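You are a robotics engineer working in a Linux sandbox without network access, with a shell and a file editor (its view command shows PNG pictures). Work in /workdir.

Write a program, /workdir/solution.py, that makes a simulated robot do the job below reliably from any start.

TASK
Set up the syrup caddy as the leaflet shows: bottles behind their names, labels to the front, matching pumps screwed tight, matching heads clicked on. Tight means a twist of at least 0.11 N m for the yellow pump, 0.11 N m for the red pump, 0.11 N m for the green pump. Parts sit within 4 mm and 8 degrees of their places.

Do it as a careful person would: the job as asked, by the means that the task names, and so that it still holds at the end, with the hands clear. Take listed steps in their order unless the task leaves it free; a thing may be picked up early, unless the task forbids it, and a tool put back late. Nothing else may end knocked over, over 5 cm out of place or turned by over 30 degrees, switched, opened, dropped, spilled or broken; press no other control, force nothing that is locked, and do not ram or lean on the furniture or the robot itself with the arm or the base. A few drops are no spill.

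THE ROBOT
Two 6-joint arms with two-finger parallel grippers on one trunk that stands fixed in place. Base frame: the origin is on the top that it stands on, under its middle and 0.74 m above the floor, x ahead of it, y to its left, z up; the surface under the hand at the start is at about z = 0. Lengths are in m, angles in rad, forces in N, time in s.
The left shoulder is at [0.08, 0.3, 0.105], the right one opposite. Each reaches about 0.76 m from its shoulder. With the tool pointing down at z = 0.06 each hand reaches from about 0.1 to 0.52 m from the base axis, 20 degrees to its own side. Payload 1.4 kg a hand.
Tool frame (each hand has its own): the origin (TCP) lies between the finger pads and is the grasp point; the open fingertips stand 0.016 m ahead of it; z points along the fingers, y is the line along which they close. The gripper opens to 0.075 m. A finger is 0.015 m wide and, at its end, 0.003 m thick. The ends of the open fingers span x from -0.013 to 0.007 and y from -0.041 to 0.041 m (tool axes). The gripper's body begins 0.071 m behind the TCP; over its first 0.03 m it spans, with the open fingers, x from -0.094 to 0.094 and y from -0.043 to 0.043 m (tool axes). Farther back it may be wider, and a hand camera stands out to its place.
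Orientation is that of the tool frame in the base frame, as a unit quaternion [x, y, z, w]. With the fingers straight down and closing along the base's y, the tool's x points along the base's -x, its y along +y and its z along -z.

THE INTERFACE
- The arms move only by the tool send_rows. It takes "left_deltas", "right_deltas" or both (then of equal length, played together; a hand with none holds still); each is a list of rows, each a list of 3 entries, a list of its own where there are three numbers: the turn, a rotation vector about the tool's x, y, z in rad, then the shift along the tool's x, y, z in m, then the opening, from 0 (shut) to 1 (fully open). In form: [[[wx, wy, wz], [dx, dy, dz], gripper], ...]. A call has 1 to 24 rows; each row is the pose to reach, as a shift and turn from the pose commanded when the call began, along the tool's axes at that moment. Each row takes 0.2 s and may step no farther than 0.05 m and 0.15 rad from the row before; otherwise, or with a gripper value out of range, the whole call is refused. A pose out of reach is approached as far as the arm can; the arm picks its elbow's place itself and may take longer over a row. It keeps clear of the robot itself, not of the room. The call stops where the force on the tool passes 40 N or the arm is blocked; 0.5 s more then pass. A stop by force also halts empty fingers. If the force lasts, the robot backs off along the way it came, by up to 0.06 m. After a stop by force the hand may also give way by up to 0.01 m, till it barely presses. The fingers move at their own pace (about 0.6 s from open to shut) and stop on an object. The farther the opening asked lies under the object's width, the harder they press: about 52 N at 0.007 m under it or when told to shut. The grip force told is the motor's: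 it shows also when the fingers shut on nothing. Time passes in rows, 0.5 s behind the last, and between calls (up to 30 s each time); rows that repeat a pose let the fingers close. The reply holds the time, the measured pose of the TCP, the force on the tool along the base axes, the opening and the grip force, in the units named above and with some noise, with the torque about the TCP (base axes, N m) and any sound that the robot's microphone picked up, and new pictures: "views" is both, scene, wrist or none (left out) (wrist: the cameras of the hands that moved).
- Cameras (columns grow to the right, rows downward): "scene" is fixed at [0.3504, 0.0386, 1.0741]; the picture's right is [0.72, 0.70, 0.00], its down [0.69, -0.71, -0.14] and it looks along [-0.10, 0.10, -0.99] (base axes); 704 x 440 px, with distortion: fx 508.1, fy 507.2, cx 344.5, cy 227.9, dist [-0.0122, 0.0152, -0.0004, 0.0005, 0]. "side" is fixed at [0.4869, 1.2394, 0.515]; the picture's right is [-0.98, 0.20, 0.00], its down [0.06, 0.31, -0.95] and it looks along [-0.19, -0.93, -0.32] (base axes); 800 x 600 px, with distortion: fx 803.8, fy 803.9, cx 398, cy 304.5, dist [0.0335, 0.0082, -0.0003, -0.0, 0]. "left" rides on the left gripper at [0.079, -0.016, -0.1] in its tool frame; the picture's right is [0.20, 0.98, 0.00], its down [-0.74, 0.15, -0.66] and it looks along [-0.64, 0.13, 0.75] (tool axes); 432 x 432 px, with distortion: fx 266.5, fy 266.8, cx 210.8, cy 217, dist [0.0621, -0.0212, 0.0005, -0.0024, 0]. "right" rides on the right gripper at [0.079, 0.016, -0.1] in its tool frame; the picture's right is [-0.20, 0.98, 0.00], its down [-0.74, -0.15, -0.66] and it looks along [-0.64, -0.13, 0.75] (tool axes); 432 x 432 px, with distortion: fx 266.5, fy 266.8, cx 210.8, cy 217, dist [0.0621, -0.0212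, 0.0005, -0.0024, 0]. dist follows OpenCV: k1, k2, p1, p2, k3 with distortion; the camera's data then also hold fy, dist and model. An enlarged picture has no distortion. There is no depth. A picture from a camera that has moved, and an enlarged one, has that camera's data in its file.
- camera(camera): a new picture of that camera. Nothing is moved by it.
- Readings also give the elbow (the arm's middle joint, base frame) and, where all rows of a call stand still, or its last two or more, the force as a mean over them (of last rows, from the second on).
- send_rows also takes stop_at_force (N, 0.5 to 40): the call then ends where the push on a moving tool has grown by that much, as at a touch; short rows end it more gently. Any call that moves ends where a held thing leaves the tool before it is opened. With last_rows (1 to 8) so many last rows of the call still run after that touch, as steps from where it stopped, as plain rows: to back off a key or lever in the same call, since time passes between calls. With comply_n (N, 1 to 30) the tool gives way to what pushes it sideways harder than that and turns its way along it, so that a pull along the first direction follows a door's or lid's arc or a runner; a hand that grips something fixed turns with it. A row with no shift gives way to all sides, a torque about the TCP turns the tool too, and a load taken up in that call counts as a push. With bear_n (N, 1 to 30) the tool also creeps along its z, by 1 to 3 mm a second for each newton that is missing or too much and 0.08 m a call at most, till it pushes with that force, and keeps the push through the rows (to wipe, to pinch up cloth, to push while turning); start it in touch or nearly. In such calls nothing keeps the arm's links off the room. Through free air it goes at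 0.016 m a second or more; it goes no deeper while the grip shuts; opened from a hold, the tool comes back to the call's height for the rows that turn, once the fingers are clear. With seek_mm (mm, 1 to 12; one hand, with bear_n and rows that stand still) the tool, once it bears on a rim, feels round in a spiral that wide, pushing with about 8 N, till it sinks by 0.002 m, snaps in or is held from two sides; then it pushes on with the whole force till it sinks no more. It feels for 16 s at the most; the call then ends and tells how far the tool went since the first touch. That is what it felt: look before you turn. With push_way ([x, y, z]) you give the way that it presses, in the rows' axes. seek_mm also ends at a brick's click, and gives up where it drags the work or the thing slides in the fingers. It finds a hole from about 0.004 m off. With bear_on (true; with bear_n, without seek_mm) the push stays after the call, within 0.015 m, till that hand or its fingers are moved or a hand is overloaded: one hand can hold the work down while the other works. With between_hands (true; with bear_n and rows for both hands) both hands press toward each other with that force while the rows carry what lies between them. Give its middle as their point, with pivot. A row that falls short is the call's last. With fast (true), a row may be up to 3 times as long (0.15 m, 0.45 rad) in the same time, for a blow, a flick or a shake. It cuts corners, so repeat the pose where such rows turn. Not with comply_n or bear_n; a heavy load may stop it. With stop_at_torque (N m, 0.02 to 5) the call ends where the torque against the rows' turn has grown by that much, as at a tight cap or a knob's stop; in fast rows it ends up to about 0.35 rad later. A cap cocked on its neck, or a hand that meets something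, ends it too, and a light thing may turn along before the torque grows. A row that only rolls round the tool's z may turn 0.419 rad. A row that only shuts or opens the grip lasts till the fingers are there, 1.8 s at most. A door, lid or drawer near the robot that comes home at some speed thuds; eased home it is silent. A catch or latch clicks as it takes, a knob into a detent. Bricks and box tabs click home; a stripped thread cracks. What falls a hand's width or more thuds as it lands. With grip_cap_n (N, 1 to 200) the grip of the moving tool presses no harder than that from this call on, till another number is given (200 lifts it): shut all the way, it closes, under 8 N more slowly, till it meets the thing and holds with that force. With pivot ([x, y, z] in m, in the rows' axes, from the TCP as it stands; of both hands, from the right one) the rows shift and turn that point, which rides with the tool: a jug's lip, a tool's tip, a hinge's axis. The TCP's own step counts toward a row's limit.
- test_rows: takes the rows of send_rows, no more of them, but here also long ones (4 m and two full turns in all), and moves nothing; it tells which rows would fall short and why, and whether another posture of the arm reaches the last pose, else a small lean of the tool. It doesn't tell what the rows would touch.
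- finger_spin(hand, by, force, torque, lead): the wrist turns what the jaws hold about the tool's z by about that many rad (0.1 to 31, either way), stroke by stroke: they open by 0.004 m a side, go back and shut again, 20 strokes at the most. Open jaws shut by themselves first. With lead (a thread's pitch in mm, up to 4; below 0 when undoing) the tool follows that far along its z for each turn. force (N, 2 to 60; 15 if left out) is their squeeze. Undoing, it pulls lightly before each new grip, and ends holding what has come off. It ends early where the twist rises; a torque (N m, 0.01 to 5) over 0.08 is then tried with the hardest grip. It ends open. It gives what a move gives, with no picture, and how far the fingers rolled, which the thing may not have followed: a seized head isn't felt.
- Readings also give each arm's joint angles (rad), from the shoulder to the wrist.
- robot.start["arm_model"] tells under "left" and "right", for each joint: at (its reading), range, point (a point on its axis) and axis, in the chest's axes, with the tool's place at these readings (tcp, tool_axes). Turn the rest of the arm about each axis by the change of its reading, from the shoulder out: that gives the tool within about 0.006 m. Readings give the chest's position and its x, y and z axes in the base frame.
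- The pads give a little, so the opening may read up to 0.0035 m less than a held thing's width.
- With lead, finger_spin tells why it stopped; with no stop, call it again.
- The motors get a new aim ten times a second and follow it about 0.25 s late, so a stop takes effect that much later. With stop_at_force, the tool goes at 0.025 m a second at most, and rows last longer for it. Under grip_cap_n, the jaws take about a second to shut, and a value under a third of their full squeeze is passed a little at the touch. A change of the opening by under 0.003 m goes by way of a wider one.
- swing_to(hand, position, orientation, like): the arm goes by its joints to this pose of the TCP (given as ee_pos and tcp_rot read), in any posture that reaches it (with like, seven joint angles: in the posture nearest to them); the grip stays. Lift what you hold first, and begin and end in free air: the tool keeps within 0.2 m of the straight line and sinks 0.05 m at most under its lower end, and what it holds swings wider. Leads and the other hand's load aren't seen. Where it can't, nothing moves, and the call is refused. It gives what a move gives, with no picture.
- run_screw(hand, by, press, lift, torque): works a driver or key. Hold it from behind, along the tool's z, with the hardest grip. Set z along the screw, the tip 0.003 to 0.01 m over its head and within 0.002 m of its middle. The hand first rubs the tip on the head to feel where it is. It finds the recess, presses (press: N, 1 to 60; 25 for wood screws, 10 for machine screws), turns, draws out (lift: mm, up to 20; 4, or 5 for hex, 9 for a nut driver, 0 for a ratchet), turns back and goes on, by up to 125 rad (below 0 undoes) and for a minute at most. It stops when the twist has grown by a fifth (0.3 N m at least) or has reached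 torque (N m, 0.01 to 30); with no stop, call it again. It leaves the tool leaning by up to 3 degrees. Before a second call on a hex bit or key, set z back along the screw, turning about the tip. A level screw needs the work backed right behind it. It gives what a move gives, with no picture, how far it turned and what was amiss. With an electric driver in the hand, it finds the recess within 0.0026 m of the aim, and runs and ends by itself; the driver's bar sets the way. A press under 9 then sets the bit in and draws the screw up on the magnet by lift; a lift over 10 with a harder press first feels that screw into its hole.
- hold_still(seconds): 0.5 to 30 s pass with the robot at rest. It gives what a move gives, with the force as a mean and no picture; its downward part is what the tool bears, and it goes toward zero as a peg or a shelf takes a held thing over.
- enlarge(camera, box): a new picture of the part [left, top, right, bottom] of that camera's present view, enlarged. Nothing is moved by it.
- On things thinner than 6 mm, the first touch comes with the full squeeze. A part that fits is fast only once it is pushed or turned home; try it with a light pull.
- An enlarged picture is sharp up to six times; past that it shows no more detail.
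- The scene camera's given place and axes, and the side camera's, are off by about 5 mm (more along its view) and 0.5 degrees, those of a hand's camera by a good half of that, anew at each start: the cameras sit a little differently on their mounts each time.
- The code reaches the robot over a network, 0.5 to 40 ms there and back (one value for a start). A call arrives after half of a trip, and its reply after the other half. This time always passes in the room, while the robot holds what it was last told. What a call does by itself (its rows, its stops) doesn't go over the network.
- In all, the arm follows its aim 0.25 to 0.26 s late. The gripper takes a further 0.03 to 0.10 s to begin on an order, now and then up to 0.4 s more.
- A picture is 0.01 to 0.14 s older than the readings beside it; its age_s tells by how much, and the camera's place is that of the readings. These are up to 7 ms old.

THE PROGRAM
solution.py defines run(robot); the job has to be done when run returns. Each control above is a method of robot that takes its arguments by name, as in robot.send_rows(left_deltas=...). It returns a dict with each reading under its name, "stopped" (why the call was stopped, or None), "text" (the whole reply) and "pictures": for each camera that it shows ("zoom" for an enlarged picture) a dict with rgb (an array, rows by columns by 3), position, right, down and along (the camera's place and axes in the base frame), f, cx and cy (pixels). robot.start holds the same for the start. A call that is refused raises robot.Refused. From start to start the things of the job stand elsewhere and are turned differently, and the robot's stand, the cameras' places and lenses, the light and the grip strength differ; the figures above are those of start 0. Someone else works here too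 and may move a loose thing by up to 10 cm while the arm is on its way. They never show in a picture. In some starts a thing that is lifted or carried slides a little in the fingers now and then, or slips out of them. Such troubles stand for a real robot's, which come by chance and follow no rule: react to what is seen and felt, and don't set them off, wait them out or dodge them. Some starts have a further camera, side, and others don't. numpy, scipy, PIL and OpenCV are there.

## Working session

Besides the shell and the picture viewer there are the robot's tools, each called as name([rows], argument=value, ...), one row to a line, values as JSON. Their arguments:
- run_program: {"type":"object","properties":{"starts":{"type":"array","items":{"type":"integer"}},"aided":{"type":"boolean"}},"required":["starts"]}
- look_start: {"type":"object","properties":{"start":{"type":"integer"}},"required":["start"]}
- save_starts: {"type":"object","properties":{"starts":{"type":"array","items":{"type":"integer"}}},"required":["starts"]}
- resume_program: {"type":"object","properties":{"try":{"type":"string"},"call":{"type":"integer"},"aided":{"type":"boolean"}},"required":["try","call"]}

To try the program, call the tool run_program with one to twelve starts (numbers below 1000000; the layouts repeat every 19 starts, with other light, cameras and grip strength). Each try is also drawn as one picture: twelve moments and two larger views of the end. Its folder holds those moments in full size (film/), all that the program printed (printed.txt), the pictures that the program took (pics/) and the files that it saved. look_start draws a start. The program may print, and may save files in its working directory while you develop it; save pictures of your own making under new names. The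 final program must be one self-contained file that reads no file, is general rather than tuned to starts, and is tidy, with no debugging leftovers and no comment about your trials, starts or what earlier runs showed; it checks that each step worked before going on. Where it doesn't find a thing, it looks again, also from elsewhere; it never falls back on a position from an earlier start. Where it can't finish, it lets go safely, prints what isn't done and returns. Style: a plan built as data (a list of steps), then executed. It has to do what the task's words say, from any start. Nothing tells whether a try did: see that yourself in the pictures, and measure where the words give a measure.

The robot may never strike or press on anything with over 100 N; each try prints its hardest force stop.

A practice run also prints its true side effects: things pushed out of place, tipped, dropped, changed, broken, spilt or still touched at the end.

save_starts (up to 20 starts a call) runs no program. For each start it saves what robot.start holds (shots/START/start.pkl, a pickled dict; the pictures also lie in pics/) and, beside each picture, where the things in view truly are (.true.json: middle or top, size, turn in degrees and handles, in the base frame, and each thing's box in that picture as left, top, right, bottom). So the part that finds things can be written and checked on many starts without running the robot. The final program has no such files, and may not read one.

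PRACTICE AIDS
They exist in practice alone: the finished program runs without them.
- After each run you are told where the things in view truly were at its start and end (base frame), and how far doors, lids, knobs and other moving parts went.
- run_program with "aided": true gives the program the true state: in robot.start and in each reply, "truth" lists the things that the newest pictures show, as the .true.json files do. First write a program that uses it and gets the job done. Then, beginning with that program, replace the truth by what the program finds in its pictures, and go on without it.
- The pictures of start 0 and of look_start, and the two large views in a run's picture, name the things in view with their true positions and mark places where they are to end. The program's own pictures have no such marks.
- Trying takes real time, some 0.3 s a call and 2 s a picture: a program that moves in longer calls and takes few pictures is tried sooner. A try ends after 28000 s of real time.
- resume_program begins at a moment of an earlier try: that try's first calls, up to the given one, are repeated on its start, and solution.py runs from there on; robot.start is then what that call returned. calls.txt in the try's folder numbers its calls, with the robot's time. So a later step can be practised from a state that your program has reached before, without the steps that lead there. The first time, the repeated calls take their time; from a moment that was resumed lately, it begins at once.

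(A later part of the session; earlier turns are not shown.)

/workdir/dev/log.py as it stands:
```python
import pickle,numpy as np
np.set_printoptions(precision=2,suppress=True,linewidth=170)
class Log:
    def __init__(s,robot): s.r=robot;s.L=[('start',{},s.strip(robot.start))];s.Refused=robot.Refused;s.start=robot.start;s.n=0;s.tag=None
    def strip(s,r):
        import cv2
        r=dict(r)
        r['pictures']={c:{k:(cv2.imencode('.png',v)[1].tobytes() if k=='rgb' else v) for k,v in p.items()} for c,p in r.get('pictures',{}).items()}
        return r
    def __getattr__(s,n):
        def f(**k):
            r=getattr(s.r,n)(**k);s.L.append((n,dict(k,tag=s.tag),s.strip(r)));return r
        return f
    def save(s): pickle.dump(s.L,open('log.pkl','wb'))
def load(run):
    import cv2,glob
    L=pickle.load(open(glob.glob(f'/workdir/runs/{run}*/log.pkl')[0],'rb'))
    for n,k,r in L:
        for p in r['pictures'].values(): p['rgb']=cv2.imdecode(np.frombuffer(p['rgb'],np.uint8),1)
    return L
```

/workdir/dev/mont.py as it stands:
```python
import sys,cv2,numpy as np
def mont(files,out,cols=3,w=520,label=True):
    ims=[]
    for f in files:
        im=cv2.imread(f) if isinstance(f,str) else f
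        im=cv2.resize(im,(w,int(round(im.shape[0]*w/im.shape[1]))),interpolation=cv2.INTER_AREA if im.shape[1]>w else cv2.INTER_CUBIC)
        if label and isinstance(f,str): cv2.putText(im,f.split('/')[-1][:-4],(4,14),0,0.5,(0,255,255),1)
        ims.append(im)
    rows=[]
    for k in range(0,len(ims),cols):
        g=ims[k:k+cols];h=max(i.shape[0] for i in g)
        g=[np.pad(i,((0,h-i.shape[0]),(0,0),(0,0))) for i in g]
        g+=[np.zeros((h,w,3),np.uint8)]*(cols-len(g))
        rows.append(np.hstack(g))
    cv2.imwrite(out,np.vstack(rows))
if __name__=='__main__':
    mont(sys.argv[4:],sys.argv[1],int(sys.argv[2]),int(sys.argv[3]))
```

```bash
cd /workdir; ls runs/046_start204/pics | head -20; for s in 204 205 206 211; do echo == $s; ls runs/046_start$s/pics | grep scene.*png | tr '\n' ' '; echo; done; cat dev/q8.py
```

```text
000_left.json
000_left.png
000_right.json
000_right.png
000_scene.json
000_scene.png
000_side.json
000_side.png
001_scene.json
001_scene.png
010_scene.json
010_scene.png
011_zoom.json
011_zoom.png
012_zoom.json
012_zoom.png
013_zoom.json
013_zoom.png
014_zoom.json
014_zoom.png
== 204
000_scene.png 001_scene.png 010_scene.png 021_scene.png 559_scene.png 729_scene.png 
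== 205
000_scene.png 001_scene.png 008_scene.png 138_scene.png 815_scene.png 
== 206
000_scene.png 001_scene.png 008_scene.png 022_scene.png 336_scene.png 398_scene.png 890_scene.png 
== 211
000_scene.png 001_scene.png 008_scene.png 672_scene.png 781_scene.png 
from log import *
import cv2,sys
from mont import mont
L=load(sys.argv[1]);ims=[]
for i in map(int,sys.argv[2:]):
    while L[i][0]!='enlarge': i+=1
    im=L[i][2]['pictures']['zoom']['rgb'][:,:,::-1].copy();cv2.putText(im,str(i),(8,40),0,1.2,(0,255,255),2);ims.append(im)
mont(ims,'/workdir/dev/m.png',3,430)
```

```bash
cd /workdir; cat > dev/q9.py <<'E'
import cv2,sys,glob,os,numpy as np
run,out=sys.argv[1],sys.argv[2]
ims=[]
for spec in sys.argv[3:]:
    a,_,b=spec.partition('-'); b=b or a
    for f in sorted(glob.glob(f'/workdir/runs/{run}/pics/*.png')):
        n=int(os.path.basename(f).split('_')[0])
        if int(a)<=n<=int(b):
            im=cv2.imread(f); im=cv2.resize(im,(int(im.shape[1]*320/im.shape[0]),320))
            c=np.zeros((320,512 if im.shape[1]>320 else 320,3),np.uint8); c[:,:im.shape[1]]=im[:,:c.shape[1]]
            cv2.putText(c,os.path.basename(f)[:-4],(5,20),0,0.6,(0,255,255),2); ims.append(c)
rows=[];row=[];W=1600
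for im in ims:
    if sum(i.shape[1] for i in row)+im.shape[1]>W: rows.append(row);row=[]
    row.append(im)
rows.append(row)
cv2.imwrite(out,np.vstack([np.pad(np.hstack(r),((0,0),(0,W-sum(i.shape[1] for i in r)),(0,0))) for r in rows]))
E
python3 dev/q9.py 046_start204 dev/m204.png 21 540-559; python3 dev/q9.py 046_start211 dev/m211.png 8 650-672; ls -la dev/m2*.png
```

```text
-rw-r--r-- 1 agent agent 1282271 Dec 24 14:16 dev/m204.png
-rw-r--r-- 1 agent agent 1287718 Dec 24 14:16 dev/m211.png
```

View /workdir/dev/m204.png

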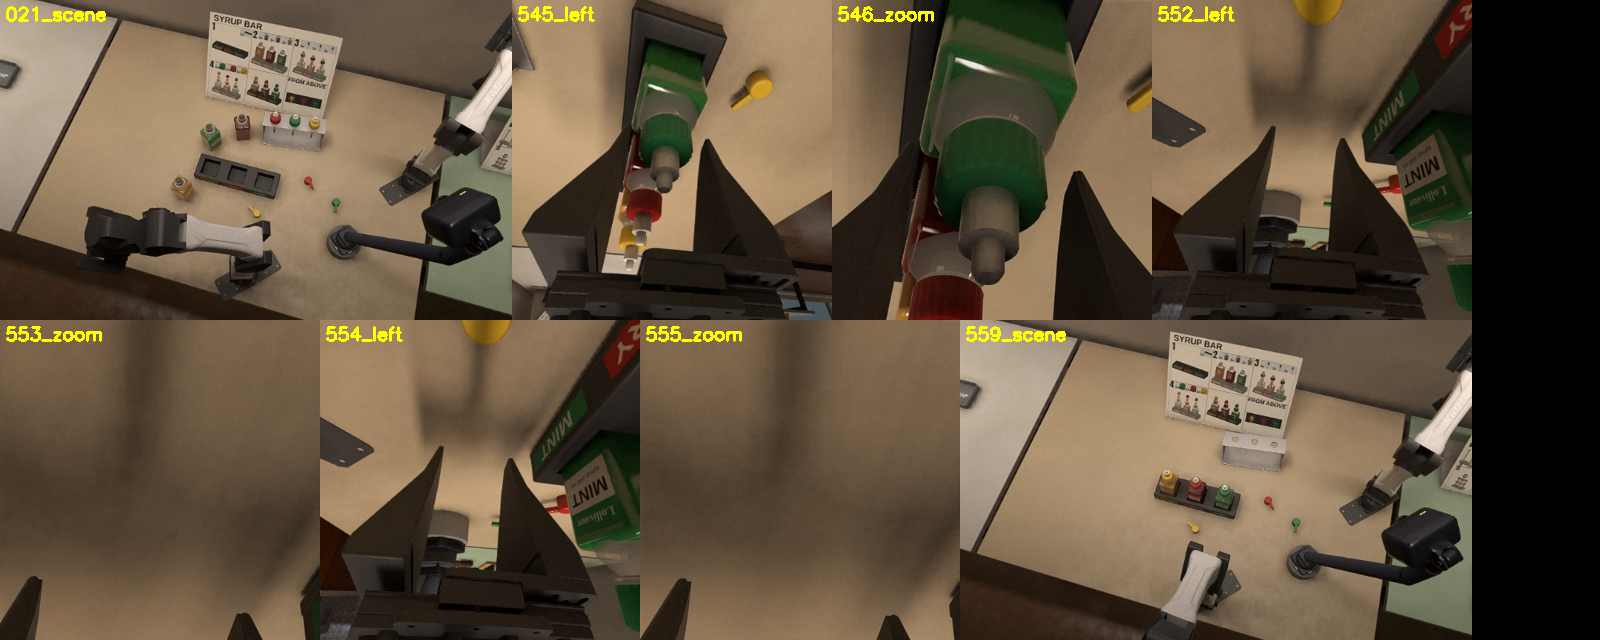

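View /workdir/dev/m211.png

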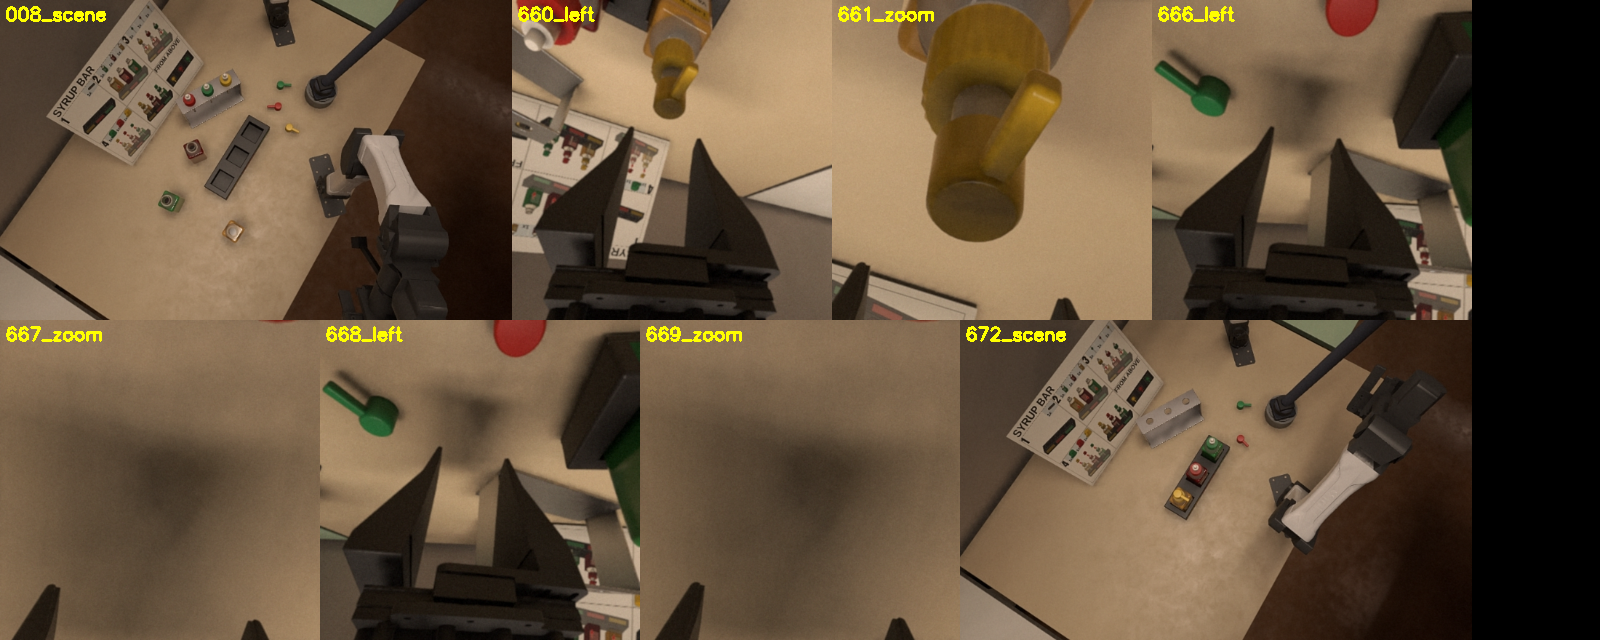

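```bash
cd /workdir; python3 dev/q9.py 046_start205 dev/m205.png 8 122-138; python3 dev/q9.py 046_start206 dev/m206.png 22 336 380-398 890; python3 - <<'E'
import cv2,numpy as np
cv2.imwrite('/workdir/dev/m.png',np.vstack([cv2.imread('/workdir/dev/m205.png'),cv2.imread('/workdir/dev/m206.png')]))
E
```

```text
(no output)
```

View /workdir/dev/m.png

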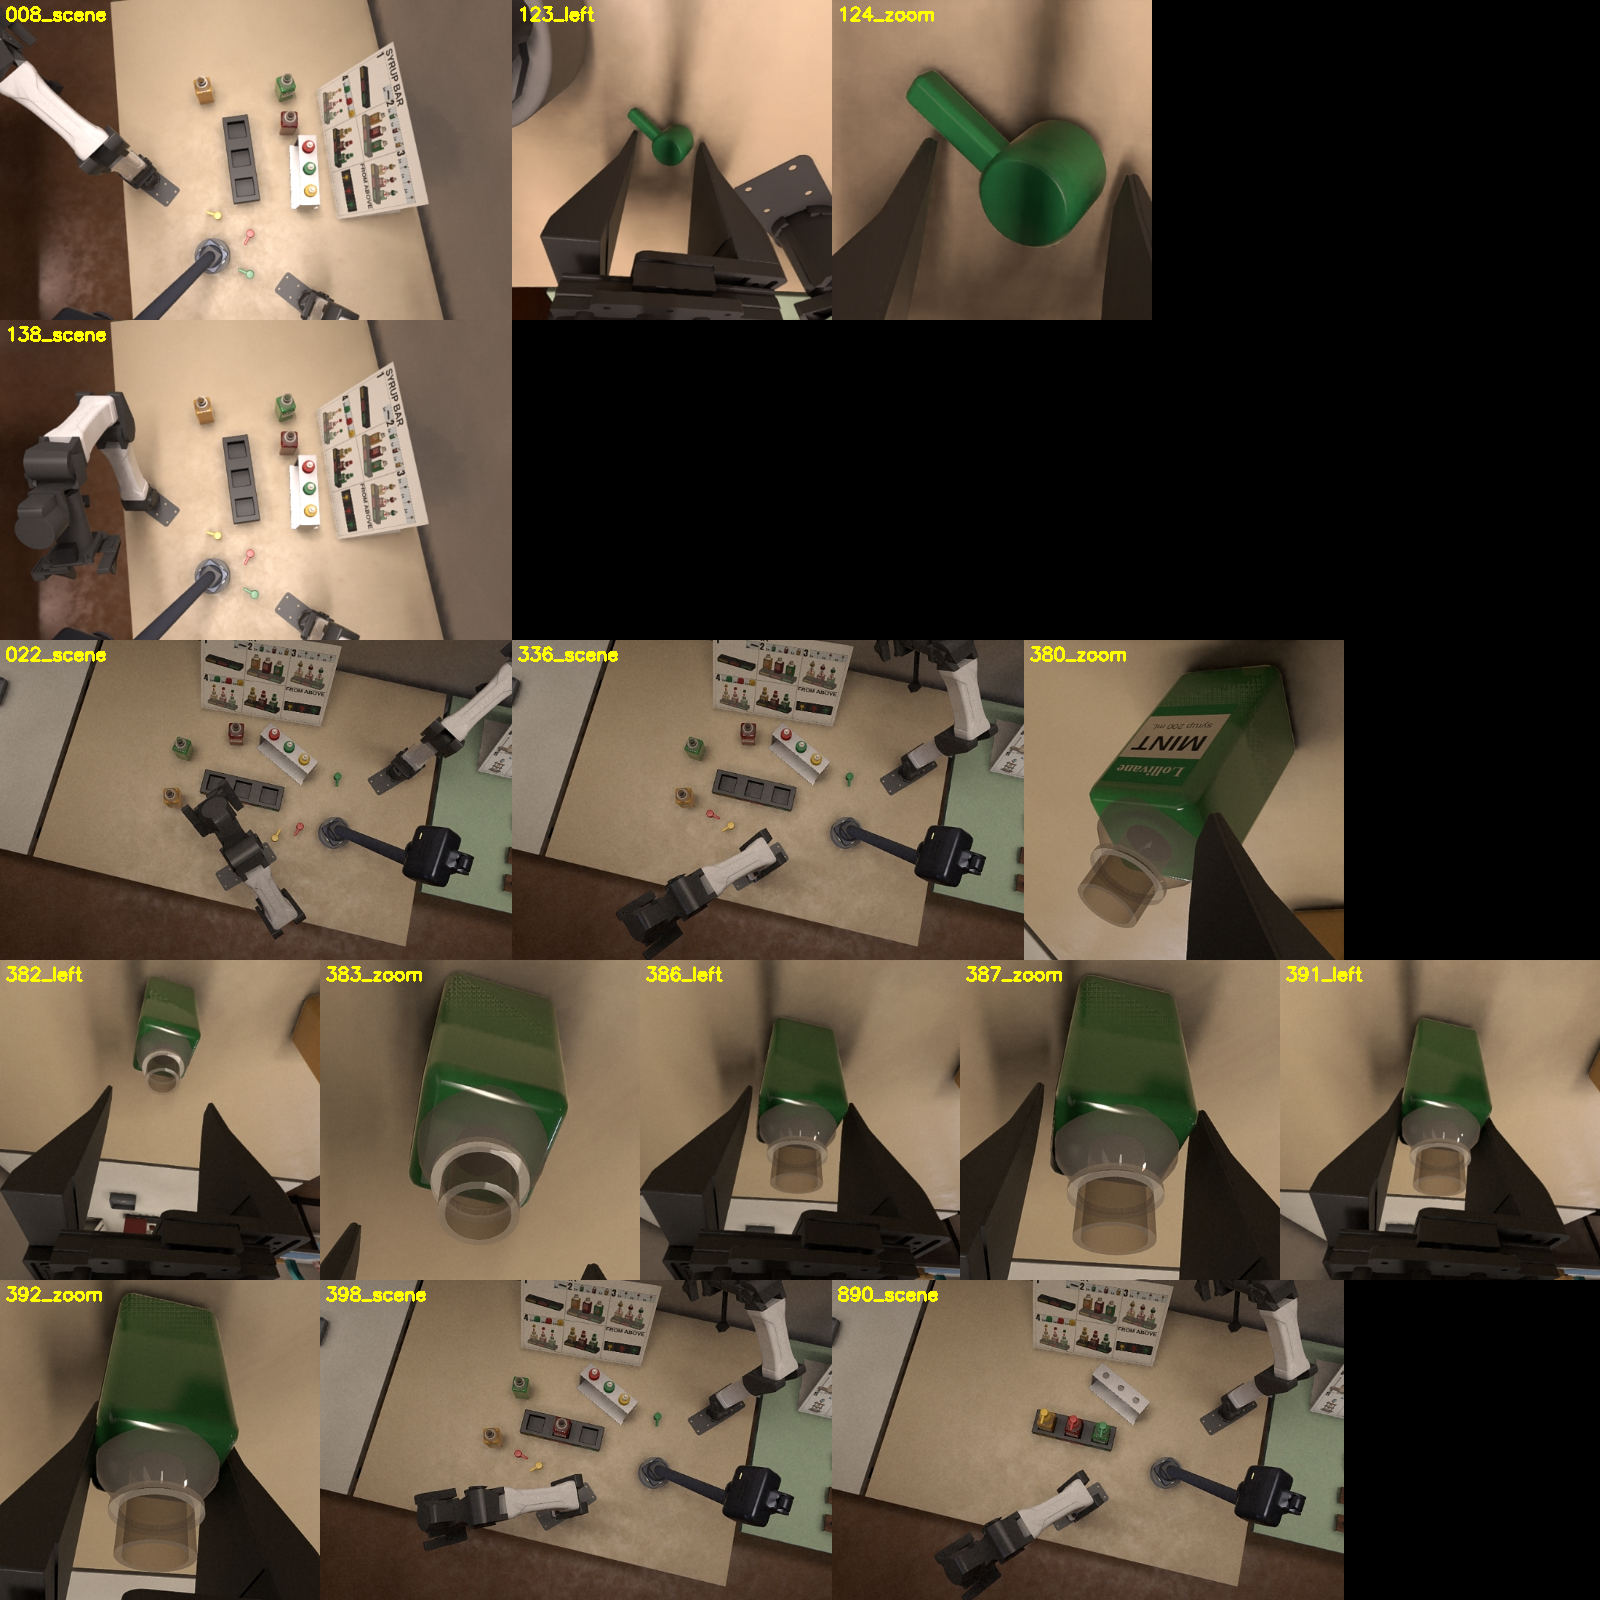

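run_program(starts=[215,216,217,218,419,520,621,722,823,924,325,426])

```text
start 215: the program ran to its end; ended at 877 s after 594 calls; force stops 0; side effects: none; picture: runs/047_start215/film.png
truly, at the start (base frame, m): small vanilla bottle middle [0.378, 0.469, 0.062], turned 34.0 degrees; small cherry bottle middle [0.445, 0.194, 0.062], turned -154.0 degrees; small mint bottle middle [0.473, 0.304, 0.062], turned 44.0 degrees; yellow pump middle [0.278, 0.043, 0.089], turned -153.0 degrees; yellow pump head middle [0.132, 0.237, 0.011], turned -172.0 degrees; red pump middle [0.388, 0.099, 0.089], turned -153.0 degrees; red pump head middle [0.117, 0.089, 0.011], turned -122.0 degrees; green pump middle [0.333, 0.071, 0.089], turned -153.0 degrees; green pump head middle [0.189, -0.04, 0.011], turned -147.0 degrees; syrup caddy middle [0.279, 0.251, 0.018], turned -135.0 degrees; pump stand middle [0.333, 0.071, 0.056], turned -153.0 degrees; syrup leaflet middle [0.495, -0.065, 0.133], turned -139.0 degrees
truly, at the end (base frame, m): small vanilla bottle middle [0.343, 0.315, 0.071], turned -137.0 degrees; small cherry bottle middle [0.279, 0.251, 0.071], turned -138.0 degrees; small mint bottle middle [0.216, 0.187, 0.071], turned -136.0 degrees; yellow pump middle [0.343, 0.315, 0.096], turned -108.0 degrees; yellow pump head middle [0.335, 0.323, 0.165], turned -135.0 degrees; red pump middle [0.279, 0.251, 0.096], turned -138.0 degrees; red pump head middle [0.271, 0.26, 0.165], turned -135.0 degrees; green pump middle [0.216, 0.187, 0.096], turned -152.0 degrees; green pump head middle [0.207, 0.195, 0.165], turned -135.0 degrees; syrup leaflet middle [0.495, -0.065, 0.133], turned -139.0 degrees
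The caddy is set up.

start 216: the program ran to its end; ended at 939 s after 624 calls; force stops 0; side effects: none; picture: runs/047_start216/film.png
truly, at the start (base frame, m): small vanilla bottle middle [0.467, 0.38, 0.062], turned 96.0 degrees; small cherry bottle middle [0.4, 0.028, 0.062], turned -152.0 degrees; small mint bottle middle [0.487, 0.075, 0.062], turned -134.0 degrees; yellow pump middle [0.22, -0.125, 0.089], turned -128.0 degrees; yellow pump head middle [0.201, -0.001, 0.011], turned -49.0 degrees; red pump middle [0.296, -0.027, 0.089], turned -128.0 degrees; red pump head middle [0.146, 0.082, 0.011], turned -140.0 degrees; green pump middle [0.258, -0.076, 0.089], turned -128.0 degrees; green pump head middle [0.092, -0.1, 0.011], turned -159.0 degrees; syrup caddy middle [0.315, 0.145, 0.018], turned -135.0 degrees; pump stand middle [0.258, -0.076, 0.056], turned -128.0 degrees; syrup leaflet middle [0.534, -0.106, 0.133], turned -138.0 degrees
truly, at the end (base frame, m): small vanilla bottle middle [0.379, 0.208, 0.071], turned -135.0 degrees; small cherry bottle middle [0.315, 0.145, 0.071], turned -137.0 degrees; small mint bottle middle [0.251, 0.08, 0.071], turned -135.0 degrees; yellow pump middle [0.379, 0.208, 0.096], turned -76.0 degrees; yellow pump head middle [0.371, 0.217, 0.165], turned -135.0 degrees; red pump middle [0.315, 0.145, 0.096], turned -108.0 degrees; red pump head middle [0.306, 0.153, 0.165], turned -136.0 degrees; green pump middle [0.251, 0.08, 0.096], turned -106.0 degrees; green pump head middle [0.243, 0.089, 0.165], turned -135.0 degrees; syrup leaflet middle [0.534, -0.106, 0.133], turned -138.0 degrees; pump stand middle [0.258, -0.076, 0.056], turned -128.0 degrees
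Could not click the yellow head on: the yellow head is not where it was thought to be.
The caddy is set up.

start 217: the program ran to its end; ended at 953 s after 868 calls; force stops 0; side effects: none; picture: runs/047_start217/film.png
truly, at the start (base frame, m): small vanilla bottle middle [0.392, 0.26, 0.062], turned -153.0 degrees; small cherry bottle middle [0.353, 0.099, 0.062], turned -7.0 degrees; small mint bottle middle [0.503, 0.131, 0.062], turned -98.0 degrees; yellow pump middle [0.218, -0.133, 0.089], turned -120.0 degrees; yellow pump head middle [0.108, 0.026, 0.011], turned -150.0 degrees; red pump middle [0.279, -0.026, 0.089], turned -120.0 degrees; red pump head middle [0.087, -0.052, 0.011], turned -123.0 degrees; green pump middle [0.249, -0.08, 0.089], turned -120.0 degrees; green pump head middle [0.049, 0.103, 0.011], turned -144.0 degrees; syrup caddy middle [0.244, 0.145, 0.018], turned -135.0 degrees; pump stand middle [0.249, -0.08, 0.056], turned -120.0 degrees; syrup leaflet middle [0.572, -0.053, 0.133], turned -131.0 degrees
truly, at the end (base frame, m): small vanilla bottle middle [0.308, 0.208, 0.071], turned -137.0 degrees; small cherry bottle middle [0.244, 0.144, 0.071], turned -136.0 degrees; small mint bottle middle [0.18, 0.081, 0.071], turned -137.0 degrees; yellow pump middle [0.308, 0.208, 0.096], turned -63.0 degrees; yellow pump head middle [0.299, 0.217, 0.165], turned -135.0 degrees; red pump middle [0.244, 0.144, 0.096], turned -105.0 degrees; red pump head middle [0.236, 0.153, 0.165], turned -135.0 degrees; green pump middle [0.18, 0.081, 0.096], turned -123.0 degrees; green pump head middle [0.172, 0.09, 0.165], turned -135.0 degrees; pump stand middle [0.249, -0.08, 0.056], turned -120.0 degrees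; syrup leaflet middle [0.572, -0.053, 0.133], turned -131.0 degrees
The caddy is set up.

start 218: the program ran to its end; ended at 970 s after 620 calls; force stops 0; side effects: none; picture: runs/047_start218/film.png
truly, at the start (base frame, m): small vanilla bottle middle [0.436, 0.372, 0.062], turned 59.0 degrees; small cherry bottle middle [0.478, 0.184, 0.062], turned 156.0 degrees; small mint bottle middle [0.524, 0.338, 0.062], turned -87.0 degrees; yellow pump middle [0.312, -0.056, 0.089], turned -112.0 degrees; yellow pump head middle [0.211, 0.05, 0.011], turned -156.0 degrees; red pump middle [0.359, 0.059, 0.089], turned -112.0 degrees; red pump head middle [0.133, 0.038, 0.011], turned -142.0 degrees; green pump middle [0.336, 0.001, 0.089], turned -112.0 degrees; green pump head middle [0.078, 0.092, 0.011], turned -147.0 degrees; syrup caddy middle [0.315, 0.216, 0.018], turned -135.0 degrees; pump stand middle [0.336, 0.001, 0.056], turned -112.0 degrees; syrup leaflet middle [0.554, -0.063, 0.133], turned -132.0 degrees
truly, at the end (base frame, m): small vanilla bottle middle [0.379, 0.279, 0.071], turned -136.0 degrees; small cherry bottle middle [0.315, 0.215, 0.071], turned -137.0 degrees; small mint bottle middle [0.251, 0.152, 0.071], turned -137.0 degrees; yellow pump middle [0.379, 0.279, 0.096], turned -61.0 degrees; yellow pump head middle [0.37, 0.288, 0.165], turned -135.0 degrees; red pump middle [0.315, 0.215, 0.096], turned -91.0 degrees; red pump head middle [0.306, 0.224, 0.165], turned -135.0 degrees; green pump middle [0.251, 0.152, 0.096], turned -93.0 degrees; green pump head middle [0.243, 0.16, 0.165], turned -135.0 degrees; syrup leaflet middle [0.554, -0.063, 0.133], turned -132.0 degrees; pump stand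 middle [0.336, 0.001, 0.056], turned -112.0 degrees
The caddy is set up.

start 419: the program ran to its end; ended at 861 s after 536 calls; force stops 0; side effects: none; picture: runs/047_start419/film.png
truly, at the start (base frame, m): small vanilla bottle middle [0.118, -0.078, 0.062], turned -7.0 degrees; small cherry bottle middle [0.279, -0.014, 0.062], turned 17.0 degrees; small mint bottle middle [0.129, 0.062, 0.062], turned 86.0 degrees; yellow pump middle [0.583, -0.22, 0.089], turned -28.0 degrees; yellow pump head middle [0.41, -0.309, 0.011], turned -41.0 degrees; red pump middle [0.474, -0.161, 0.089], turned -28.0 degrees; red pump head middle [0.34, -0.372, 0.011], turned -14.0 degrees; green pump middle [0.528, -0.19, 0.089], turned -28.0 degrees; green pump head middle [0.44, -0.454, 0.011], turned -2.0 degrees; pump stand middle [0.528, -0.19, 0.056], turned -28.0 degrees; syrup caddy middle [0.279, -0.18, 0.018], turned -45.0 degrees; syrup leaflet middle [0.562, 0.076, 0.133], turned -45.0 degrees
truly, at the end (base frame, m): small vanilla bottle middle [0.216, -0.117, 0.071], turned -47.0 degrees; small cherry bottle middle [0.28, -0.18, 0.071], turned -47.0 degrees; small mint bottle middle [0.343, -0.244, 0.071], turned -47.0 degrees; yellow pump middle [0.216, -0.117, 0.096], turned 10.0 degrees; yellow pump head middle [0.207, -0.125, 0.165], turned -45.0 degrees; red pump middle [0.28, -0.18, 0.096], turned -19.0 degrees; red pump head middle [0.271, -0.189, 0.165], turned -45.0 degrees; green pump middle [0.343, -0.244, 0.096], turned -33.0 degrees; green pump head middle [0.335, -0.252, 0.165], turned -45.0 degrees; syrup leaflet middle [0.562, 0.076, 0.133], turned -45.0 degrees
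The caddy is set up.

start 520: the program ran to its end; ended at 926 s after 588 calls; force stops 0; side effects: none; picture: runs/047_start520/film.png
truly, at the start (base frame, m): small vanilla bottle middle [0.467, 0.38, 0.062], turned 96.0 degrees; small cherry bottle middle [0.4, 0.028, 0.062], turned -152.0 degrees; small mint bottle middle [0.487, 0.075, 0.062], turned -134.0 degrees; yellow pump middle [0.22, -0.125, 0.089], turned -128.0 degrees; yellow pump head middle [0.201, -0.001, 0.011], turned -49.0 degrees; red pump middle [0.296, -0.027, 0.089], turned -128.0 degrees; red pump head middle [0.146, 0.082, 0.011], turned -140.0 degrees; green pump middle [0.258, -0.076, 0.089], turned -128.0 degrees; green pump head middle [0.092, -0.1, 0.011], turned -159.0 degrees; syrup caddy middle [0.315, 0.145, 0.018], turned -135.0 degrees; pump stand middle [0.258, -0.076, 0.056], turned -128.0 degrees; syrup leaflet middle [0.534, -0.106, 0.133], turned -138.0 degrees
truly, at the end (base frame, m): small vanilla bottle middle [0.378, 0.209, 0.071], turned -138.0 degrees; small cherry bottle middle [0.315, 0.145, 0.071], turned -137.0 degrees; small mint bottle middle [0.251, 0.081, 0.071], turned -137.0 degrees; yellow pump middle [0.378, 0.209, 0.096], turned -78.0 degrees; yellow pump head middle [0.37, 0.217, 0.165], turned -134.0 degrees; red pump middle [0.315, 0.145, 0.096], turned -107.0 degrees; red pump head middle [0.306, 0.153, 0.165], turned -135.0 degrees; green pump middle [0.251, 0.081, 0.096], turned -122.0 degrees; green pump head middle [0.243, 0.09, 0.165], turned -135.0 degrees; syrup leaflet middle [0.534, -0.106, 0.133], turned -138.0 degrees
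Could not stand the red bottle behind its name: the left arm was stopped: stopped in row 13 (left hand): the held thing left the tool; the commanded pose is now the measured one.
The caddy is set up.

start 621: the program ran to its end; ended at 893 s after 626 calls; force stops 0; side effects: none; picture: runs/047_start621/film.png
truly, at the start (base frame, m): small vanilla bottle middle [0.461, 0.224, 0.062], turned 54.0 degrees; small cherry bottle middle [0.398, 0.124, 0.062], turned -46.0 degrees; small mint bottle middle [0.495, 0.395, 0.062], turned -120.0 degrees; yellow pump middle [0.225, -0.07, 0.089], turned -127.0 degrees; yellow pump head middle [0.164, 0.114, 0.011], turned -56.0 degrees; red pump middle [0.3, 0.028, 0.089], turned -127.0 degrees; red pump head middle [0.067, 0.049, 0.011], turned -117.0 degrees; green pump middle [0.262, -0.021, 0.089], turned -127.0 degrees; green pump head middle [0.124, 0.002, 0.011], turned 77.0 degrees; syrup caddy middle [0.315, 0.216, 0.018], turned -135.0 degrees; syrup leaflet middle [0.463, -0.088, 0.133], turned -136.0 degrees; pump stand middle [0.262, -0.021, 0.056], turned -127.0 degrees
truly, at the end (base frame, m): small vanilla bottle middle [0.378, 0.279, 0.071], turned -137.0 degrees; small cherry bottle middle [0.315, 0.216, 0.071], turned -47.0 degrees; small mint bottle middle [0.251, 0.152, 0.071], turned -137.0 degrees; yellow pump middle [0.378, 0.279, 0.096], turned -64.0 degrees; yellow pump head middle [0.37, 0.288, 0.165], turned -135.0 degrees; red pump middle [0.315, 0.216, 0.096], turned -93.0 degrees; red pump head middle [0.307, 0.224, 0.165], turned -135.0 degrees; green pump middle [0.251, 0.152, 0.096], turned -123.0 degrees; green pump head middle [0.242, 0.161, 0.165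], turned -136.0 degrees; syrup leaflet middle [0.463, -0.088, 0.133], turned -136.0 degrees
The caddy is set up.

start 722: the program ran to its end; ended at 851 s after 619 calls; force stops 0; side effects: none; picture: runs/047_start722/film.png
truly, at the start (base frame, m): small vanilla bottle middle [0.407, 0.279, 0.062], turned 78.0 degrees; small cherry bottle middle [0.424, 0.051, 0.062], turned -137.0 degrees; small mint bottle middle [0.497, 0.243, 0.062], turned -151.0 degrees; yellow pump middle [0.232, -0.161, 0.089], turned -130.0 degrees; yellow pump head middle [0.109, 0.015, 0.011], turned -149.0 degrees; red pump middle [0.312, -0.066, 0.089], turned -130.0 degrees; red pump head middle [0.156, -0.101, 0.011], turned -93.0 degrees; green pump middle [0.272, -0.113, 0.089], turned -130.0 degrees; green pump head middle [0.027, -0.116, 0.011], turned -126.0 degrees; syrup caddy middle [0.279, 0.11, 0.018], turned -135.0 degrees; pump stand middle [0.272, -0.113, 0.056], turned -130.0 degrees; syrup leaflet middle [0.524, -0.146, 0.133], turned -141.0 degrees
truly, at the end (base frame, m): small vanilla bottle middle [0.343, 0.173, 0.071], turned -137.0 degrees; small cherry bottle middle [0.279, 0.109, 0.071], turned -137.0 degrees; small mint bottle middle [0.215, 0.047, 0.071], turned -135.0 degrees; yellow pump middle [0.343, 0.173, 0.096], turned -92.0 degrees; yellow pump head middle [0.335, 0.182, 0.165], turned -135.0 degrees; red pump middle [0.279, 0.109, 0.096], turned -121.0 degrees; red pump head middle [0.271, 0.118, 0.165], turned -135.0 degrees; green pump middle [0.215, 0.047, 0.096], turned -120.0 degrees; green pump head middle [0.207, 0.055, 0.165], turned -135.0 degrees; syrup leaflet middle [0.524, -0.146, 0.133],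 turned -141.0 degrees; pump stand middle [0.272, -0.113, 0.056], turned -130.0 degrees
The caddy is set up.

start 823: the program ran to its end; ended at 893 s after 592 calls; force stops 0; side effects: none; picture: runs/047_start823/film.png
truly, at the start (base frame, m): small vanilla bottle middle [0.378, 0.469, 0.062], turned 34.0 degrees; small cherry bottle middle [0.445, 0.194, 0.062], turned -154.0 degrees; small mint bottle middle [0.473, 0.304, 0.062], turned 44.0 degrees; yellow pump middle [0.278, 0.043, 0.089], turned -153.0 degrees; yellow pump head middle [0.132, 0.237, 0.011], turned -172.0 degrees; red pump middle [0.388, 0.099, 0.089], turned -153.0 degrees; red pump head middle [0.117, 0.089, 0.011], turned -122.0 degrees; green pump middle [0.333, 0.071, 0.089], turned -153.0 degrees; green pump head middle [0.189, -0.04, 0.011], turned -147.0 degrees; syrup caddy middle [0.279, 0.251, 0.018], turned -135.0 degrees; pump stand middle [0.333, 0.071, 0.056], turned -153.0 degrees; syrup leaflet middle [0.495, -0.065, 0.133], turned -139.0 degrees
truly, at the end (base frame, m): small vanilla bottle middle [0.343, 0.315, 0.071], turned -138.0 degrees; small cherry bottle middle [0.279, 0.25, 0.071], turned -135.0 degrees; small mint bottle middle [0.216, 0.187, 0.071], turned -138.0 degrees; yellow pump middle [0.343, 0.315, 0.096], turned -110.0 degrees; yellow pump head middle [0.334, 0.323, 0.165], turned -135.0 degrees; red pump middle [0.279, 0.25, 0.096], turned -135.0 degrees; red pump head middle [0.271, 0.259, 0.165], turned -135.0 degrees; green pump middle [0.216, 0.187, 0.096], turned -152.0 degrees; green pump head middle [0.207, 0.196, 0.165], turned -135.0 degrees; syrup leaflet middle [0.495, -0.065, 0.133], turned -139.0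 degrees
The caddy is set up.

start 924: the program ran to its end; ended at 871 s after 570 calls; force stops 0; side effects: none; picture: runs/047_start924/film.png
truly, at the start (base frame, m): small vanilla bottle middle [0.48, 0.287, 0.062], turned -92.0 degrees; small cherry bottle middle [0.441, 0.043, 0.062], turned -128.0 degrees; small mint bottle middle [0.559, 0.165, 0.062], turned -134.0 degrees; yellow pump middle [0.242, -0.122, 0.089], turned -139.0 degrees; yellow pump head middle [0.151, 0.059, 0.011], turned -178.0 degrees; red pump middle [0.335, -0.04, 0.089], turned -139.0 degrees; red pump head middle [0.113, -0.002, 0.011], turned -133.0 degrees; green pump middle [0.289, -0.081, 0.089], turned -139.0 degrees; green pump head middle [0.137, -0.097, 0.011], turned -142.0 degrees; pump stand middle [0.289, -0.081, 0.056], turned -139.0 degrees; syrup caddy middle [0.315, 0.145, 0.018], turned -135.0 degrees; syrup leaflet middle [0.501, -0.192, 0.133], turned -132.0 degrees
truly, at the end (base frame, m): small vanilla bottle middle [0.379, 0.209, 0.071], turned -137.0 degrees; small cherry bottle middle [0.315, 0.145, 0.071], turned -137.0 degrees; small mint bottle middle [0.251, 0.081, 0.071], turned -137.0 degrees; yellow pump middle [0.379, 0.209, 0.096], turned -92.0 degrees; yellow pump head middle [0.37, 0.217, 0.165], turned -135.0 degrees; red pump middle [0.315, 0.145, 0.096], turned -123.0 degrees; red pump head middle [0.306, 0.153, 0.165], turned -134.0 degrees; green pump middle [0.251, 0.081, 0.096], turned -122.0 degrees; green pump head middle [0.243, 0.09, 0.165], turned -135.0 degrees; syrup leaflet middle [0.501, -0.192, 0.133], turned -132.0 degrees; pump stand middle [0.289, -0.081, 0.056], turned -139.0 degrees
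Could not stand the green bottle behind its name: the green bottle is not where it was thought to be.
The caddy is set up.

start 325: the program ran to its end; ended at 907 s after 648 calls; force stops 0; side effects: none; picture: runs/047_start325/film.png
truly, at the start (base frame, m): small vanilla bottle middle [0.379, 0.367, 0.062], turned -47.0 degrees; small cherry bottle middle [0.438, 0.103, 0.062], turned 100.0 degrees; small mint bottle middle [0.541, 0.237, 0.062], turned 51.0 degrees; yellow pump middle [0.294, -0.071, 0.089], turned -164.0 degrees; yellow pump head middle [0.121, 0.098, 0.011], turned -131.0 degrees; red pump middle [0.413, -0.036, 0.089], turned -164.0 degrees; red pump head middle [0.158, 0.008, 0.011], turned 80.0 degrees; green pump middle [0.354, -0.054, 0.089], turned -164.0 degrees; green pump head middle [0.108, -0.056, 0.011], turned -107.0 degrees; syrup caddy middle [0.315, 0.145, 0.018], turned -135.0 degrees; pump stand middle [0.354, -0.054, 0.056], turned -164.0 degrees; syrup leaflet middle [0.566, -0.127, 0.133], turned -136.0 degrees
truly, at the end (base frame, m): small vanilla bottle middle [0.378, 0.209, 0.071], turned -137.0 degrees; small cherry bottle middle [0.315, 0.145, 0.071], turned -138.0 degrees; small mint bottle middle [0.251, 0.081, 0.071], turned -137.0 degrees; yellow pump middle [0.378, 0.209, 0.096], turned -120.0 degrees; yellow pump head middle [0.37, 0.217, 0.165], turned -135.0 degrees; red pump middle [0.315, 0.145, 0.096], turned -151.0 degrees; red pump head middle [0.306, 0.153, 0.165], turned -135.0 degrees; green pump middle [0.251, 0.081, 0.096], turned -167.0 degrees; green pump head middle [0.243, 0.09, 0.165], turned -135.0 degrees; syrup leaflet middle [0.566, -0.127, 0.133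], turned -136.0 degrees
The caddy is set up.

start 426: the program ran to its end; ended at 954 s after 844 calls; force stops 0; side effects: none; picture: runs/047_start426/film.png
truly, at the start (base frame, m): small vanilla bottle middle [0.392, 0.26, 0.062], turned -153.0 degrees; small cherry bottle middle [0.353, 0.099, 0.062], turned -7.0 degrees; small mint bottle middle [0.503, 0.131, 0.062], turned -98.0 degrees; yellow pump middle [0.218, -0.133, 0.089], turned -120.0 degrees; yellow pump head middle [0.108, 0.026, 0.011], turned -150.0 degrees; red pump middle [0.279, -0.026, 0.089], turned -120.0 degrees; red pump head middle [0.087, -0.052, 0.011], turned -123.0 degrees; green pump middle [0.249, -0.08, 0.089], turned -120.0 degrees; green pump head middle [0.049, 0.103, 0.011], turned -144.0 degrees; syrup caddy middle [0.244, 0.145, 0.018], turned -135.0 degrees; pump stand middle [0.249, -0.08, 0.056], turned -120.0 degrees; syrup leaflet middle [0.572, -0.053, 0.133], turned -131.0 degrees
truly, at the end (base frame, m): small vanilla bottle middle [0.308, 0.208, 0.071], turned -136.0 degrees; small cherry bottle middle [0.244, 0.145, 0.071], turned -138.0 degrees; small mint bottle middle [0.181, 0.081, 0.071], turned -136.0 degrees; yellow pump middle [0.308, 0.208, 0.096], turned -61.0 degrees; yellow pump head middle [0.299, 0.216, 0.165], turned -135.0 degrees; red pump middle [0.244, 0.145, 0.096], turned -105.0 degrees; red pump head middle [0.235, 0.153, 0.165], turned -135.0 degrees; green pump middle [0.181, 0.081, 0.096], turned -121.0 degrees; green pump head middle [0.172, 0.089, 0.165], turned -135.0 degrees; pump stand middle [0.249, -0.08, 0.056], turned -120.0 degrees; syrup leaflet middle [0.572, -0.053, 0.133], turned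 -131.0 degrees
The caddy is set up.
```

```bash
cd /workdir; ls runs/047_start621/pics | grep png | tr '\n' ' ' | cut -c1-2500; echo; grep -n -v -E "send_rows|camera|enlarge|test_rows" runs/047_start621/calls.txt | head; cat dev/r51.py; cat dev/log.py; cat dev/harness.py; cat dev/r2.py
```

```text
000_left.png 000_right.png 000_scene.png 000_side.png 001_scene.png 008_scene.png 009_zoom.png 010_zoom.png 011_zoom.png 012_zoom.png 013_zoom.png 014_zoom.png 015_zoom.png 016_zoom.png 019_left.png 020_left.png 021_zoom.png 023_left.png 024_zoom.png 027_left.png 028_zoom.png 098_left.png 099_zoom.png 102_left.png 103_zoom.png 108_left.png 109_zoom.png 113_left.png 114_zoom.png 121_left.png 122_zoom.png 128_left.png 129_zoom.png 131_left.png 132_zoom.png 135_left.png 136_zoom.png 144_left.png 145_zoom.png 149_left.png 150_zoom.png 156_left.png 157_zoom.png 166_left.png 167_zoom.png 169_left.png 170_zoom.png 173_left.png 174_zoom.png 176_left.png 177_zoom.png 184_left.png 185_zoom.png 187_left.png 188_zoom.png 194_left.png 195_zoom.png 205_left.png 206_zoom.png 209_left.png 210_zoom.png 212_left.png 213_zoom.png 218_left.png 219_zoom.png 222_left.png 223_zoom.png 228_left.png 229_zoom.png 236_left.png 237_zoom.png 239_left.png 240_zoom.png 243_left.png 244_zoom.png 248_left.png 249_zoom.png 252_left.png 253_zoom.png 258_left.png 259_zoom.png 264_left.png 265_zoom.png 271_left.png 272_zoom.png 275_left.png 276_zoom.png 278_left.png 279_zoom.png 288_left.png 289_zoom.png 298_left.png 299_zoom.png 308_left.png 309_zoom.png 339_left.png 340_zoom.png 344_left.png 345_zoom.png 347_left.png 348_zoom.png 353_left.png 354_zoom.png 356_left.png 357_zoom.png 360_left.png 361_zoom.png 366_left.png 367_zoom.png 375_left.png 376_zoom.png 378_left.png 379_zoom.png 382_left.png 383_zoom.png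 395_left.png 396_zoom.png 407_left.png 408_zoom.png 419_left.png 420_zoom.png 444_left.png 445_zoom.png 448_left.png 449_zoom.png 452_left.png 453_zoom.png 457_left.png 458_zoom.png 460_left.png 461_zoom.png 464_left.png 465_zoom.png 467_left.png 468_zoom.png 476_left.png 477_zoom.png 481_left.png 482_zoom.png 484_left.png 485_zoom.png 494_left.png 495_zoom.png 507_left.png 508_zoom.png 520_left.png 521_zoom.png 550_left.png 551_zoom.png 557_left.png 558_zoom.png 561_left.png 562_zoom.png 566_left.png 567_zoom.png 570_left.png 571_zoom.png 576_left.png 577_zoom.png 588_left.png 589_zoom.png 595_left.png 596_zoom.png 598_left.png 599_zoom.png 604_left.png 605_zoom.png 607_left.png 608_zoom.png 613_left.png 614_zoom.png 625_left.png 626_zoom.png 633_left.png 634_zoom.png 636_left.png 637_zoom.png 641_left.png 642_zoom.png 645_left.png 646_zoom.png 651_left.png 652_zoom.png 663_left.png 664_zoom.png 667_scene.png 668_zoom.png 669_zoom.png 670_zoom.png 671_zoom.png 672_zoom.png 673_zoom.png

from replay import *
np.set_printoptions(precision=0,suppress=True,linewidth=170)
def until(run,stop,src=None):
    L=load(run);G={'__name__':'x'};exec(compile(open(src or glob.glob(f'/workdir/runs/{run}*/solution.py')[0]).read(),'sol','exec'),G)
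    R=Replay(L,stop);W=G['World'](G['Log'](R))
    try: G['execute'](W,*([G['PLAN']] if 'attempt' in G else []))
    except End: pass
    return G,W,L
if __name__=='__main__':
    G,W,L=until('022_start51',25);globals().update({k:v for k,v in G.items() if k[:2]!='__'});np.set_printoptions(precision=0)
    a=W.arms[1];tr=truth_things(L[0][2]['truth']);print(sh(twist(tr['leaflet'].at,W.things['leaflet'].at)),[t for t in L[0][2]['truth'] if 'leaflet' in t['name']])
    print([(i,L[i][0],list(L[i][1])[0]) for i in range(22,28)],a.q/DEG)
    room=Room(a,[W.things['leaflet']],.075);r2=W.room(a,.075)
    for w,d,g in L[26][1]['right_deltas'][:14]:
        T=a.aim@pose(Rotation.from_rotvec(w).as_matrix(),d);q=solve_joints(a.home,T);print(T[:3,3]*1e3,q/DEG,room.clearance(q[None])*1e3,r2.clearance(q[None])*1e3)
    print(L[26][2]['right_force'],L[26][2]['right_wrist_torque'])
import pickle,numpy as np
np.set_printoptions(precision=2,suppress=True,linewidth=170)
class Log:
    def __init__(s,robot): s.r=robot;s.L=[('start',{},s.strip(robot.start))];s.Refused=robot.Refused;s.start=robot.start;s.n=0;s.tag=None
    def strip(s,r):
        import cv2
        r=dict(r)
        r['pictures']={c:{k:(cv2.imencode('.png',v)[1].tobytes() if k=='rgb' else v) for k,v in p.items()} for c,p in r.get('pictures',{}).items()}
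        return r
    def __getattr__(s,n):
        def f(**k):
            r=getattr(s.r,n)(**k);s.L.append((n,dict(k,tag=s.tag),s.strip(r)));return r
        return f
    def save(s): pickle.dump(s.L,open('log.pkl','wb'))
def load(run):
    import cv2,glob
    L=pickle.load(open(glob.glob(f'/workdir/runs/{run}*/log.pkl')[0],'rb'))
    for n,k,r in L:
        for p in r['pictures'].values(): p['rgb']=cv2.imdecode(np.frombuffer(p['rgb'],np.uint8),1)
    return L
def truth_things(tr):
    out={}
    for t in tr:
        n=t['name'];c=np.array(t['centre'],float);y=t['yaw']*DEG
        col=[v for k,v in dict(vanilla='yellow',cherry='red',mint='green',yellow='yellow',red='red',green='green').items() if k in n]
        col=col[0] if col else None
        kind=n.split()[-1]
        if kind not in('leaflet','caddy','bottle','pump','head','stand'): continue
        if kind=='leaflet': T=upright(c,y)@pose(rot(0,-30*DEG),(0,-.093,-c[2]))
        else: T=upright(c,y)@shift({'caddy':(0,0,-.018),'bottle':(0,0,-.062),'pump':(0,0,.023),'head':(0,.012,-.011),'stand':(0,0,-.056)}[kind])
        th=Thing(kind,col,T);th.tilt=t.get('tilt');out[th.name]=th
    return out
def sh(t): return np.r_[t[:3]*1000,t[3:]/DEG].round(1)
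def seed(W,tr):
    for t in truth_things(tr).values(): W.add(t,spread(2,0.3,0.2,1.5) if t.kind!='pump' else spread(2,.6,1,.01))
class Fake:
    def __init__(s,st): s.start=st
import traceback,re
LINES=[]
def say(*a): LINES.append(' '.join(str(x) for x in a))
def ab(n): return ''.join(w[0] for w in n.split())
_look=World.look;_fit=Fit.__init__;FITS=[]
def fit_(s,*a,**k): _fit(s,*a,**k);FITS.append(s)
Fit.__init__=fit_
def look_(W,arm,watched=(),focus=None):
    c=arm.at;n=len(W.robot.L);FITS.clear();was=[t.local for t in watched];s=_look(W,arm,watched,focus);tr=truth_things(W.robot.L[n][2].get('truth') or [])
    w=[]
    for t,b in zip(watched,was):
        f=[f for f in FITS if list(f.support)==[t.name]]
        w.append('%s[%s] d%s'%(ab(t.name),' '.join('%.2f'%x.merit for x in f),sh(twist(b,t.local)))+(' e%s'%sh(twist(tr[t.name].at,t.at))[[0,1,2,5]] if t.name in tr else ''))
    say('  #%d'%(len(W.robot.L)-1),sh(twist(c,arm.at))[:3],' '.join('%s%.0f'%(ab(n),100*v) for n,v in FITS[0].support.items()),'|',' '.join(w));return s
World.look=look_
def attempt(words,act,*a):
    n=lambda:len(WORLD[0].robot.L)
    say('STEP',words,n())
    try: act(*a)
    except Exception as e:
        print(f'Could not {words}: {e}.',n());say('TROUBLE',e)
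        if not isinstance(e,(Trouble,WORLD[0].robot.Refused)): print(traceback.format_exc()[-500:])
        return False
    return True
WORLD=[];_init=World.__init__;_run=run
def init_(s,r): WORLD.append(s);_init(s,r)
World.__init__=init_
def run(robot):
    R=Log(robot)
    try: _run(R)
    except Exception: print(traceback.format_exc()[-600:])
    finally:
        tr=truth_things(robot.camera(camera='scene').get('truth') or [])
        if 'caddy' in tr:
            c=inv(tr['caddy'].at);say('END',' '.join('%s%s'%(ab(n),sh(twist(np.eye(4),c@t.at))[[0,1,2,5]]) for n,t in tr.items() if t.colour))
        R.save();open('say.txt','w').write(re.sub(r'(?<=\[) +| +(?= )|(?<=\d)\.(?=[ \]])','','\n'.join(LINES)))

def lean_of(T): return np.arccos(np.clip(T[2, 2], -1, 1))
```

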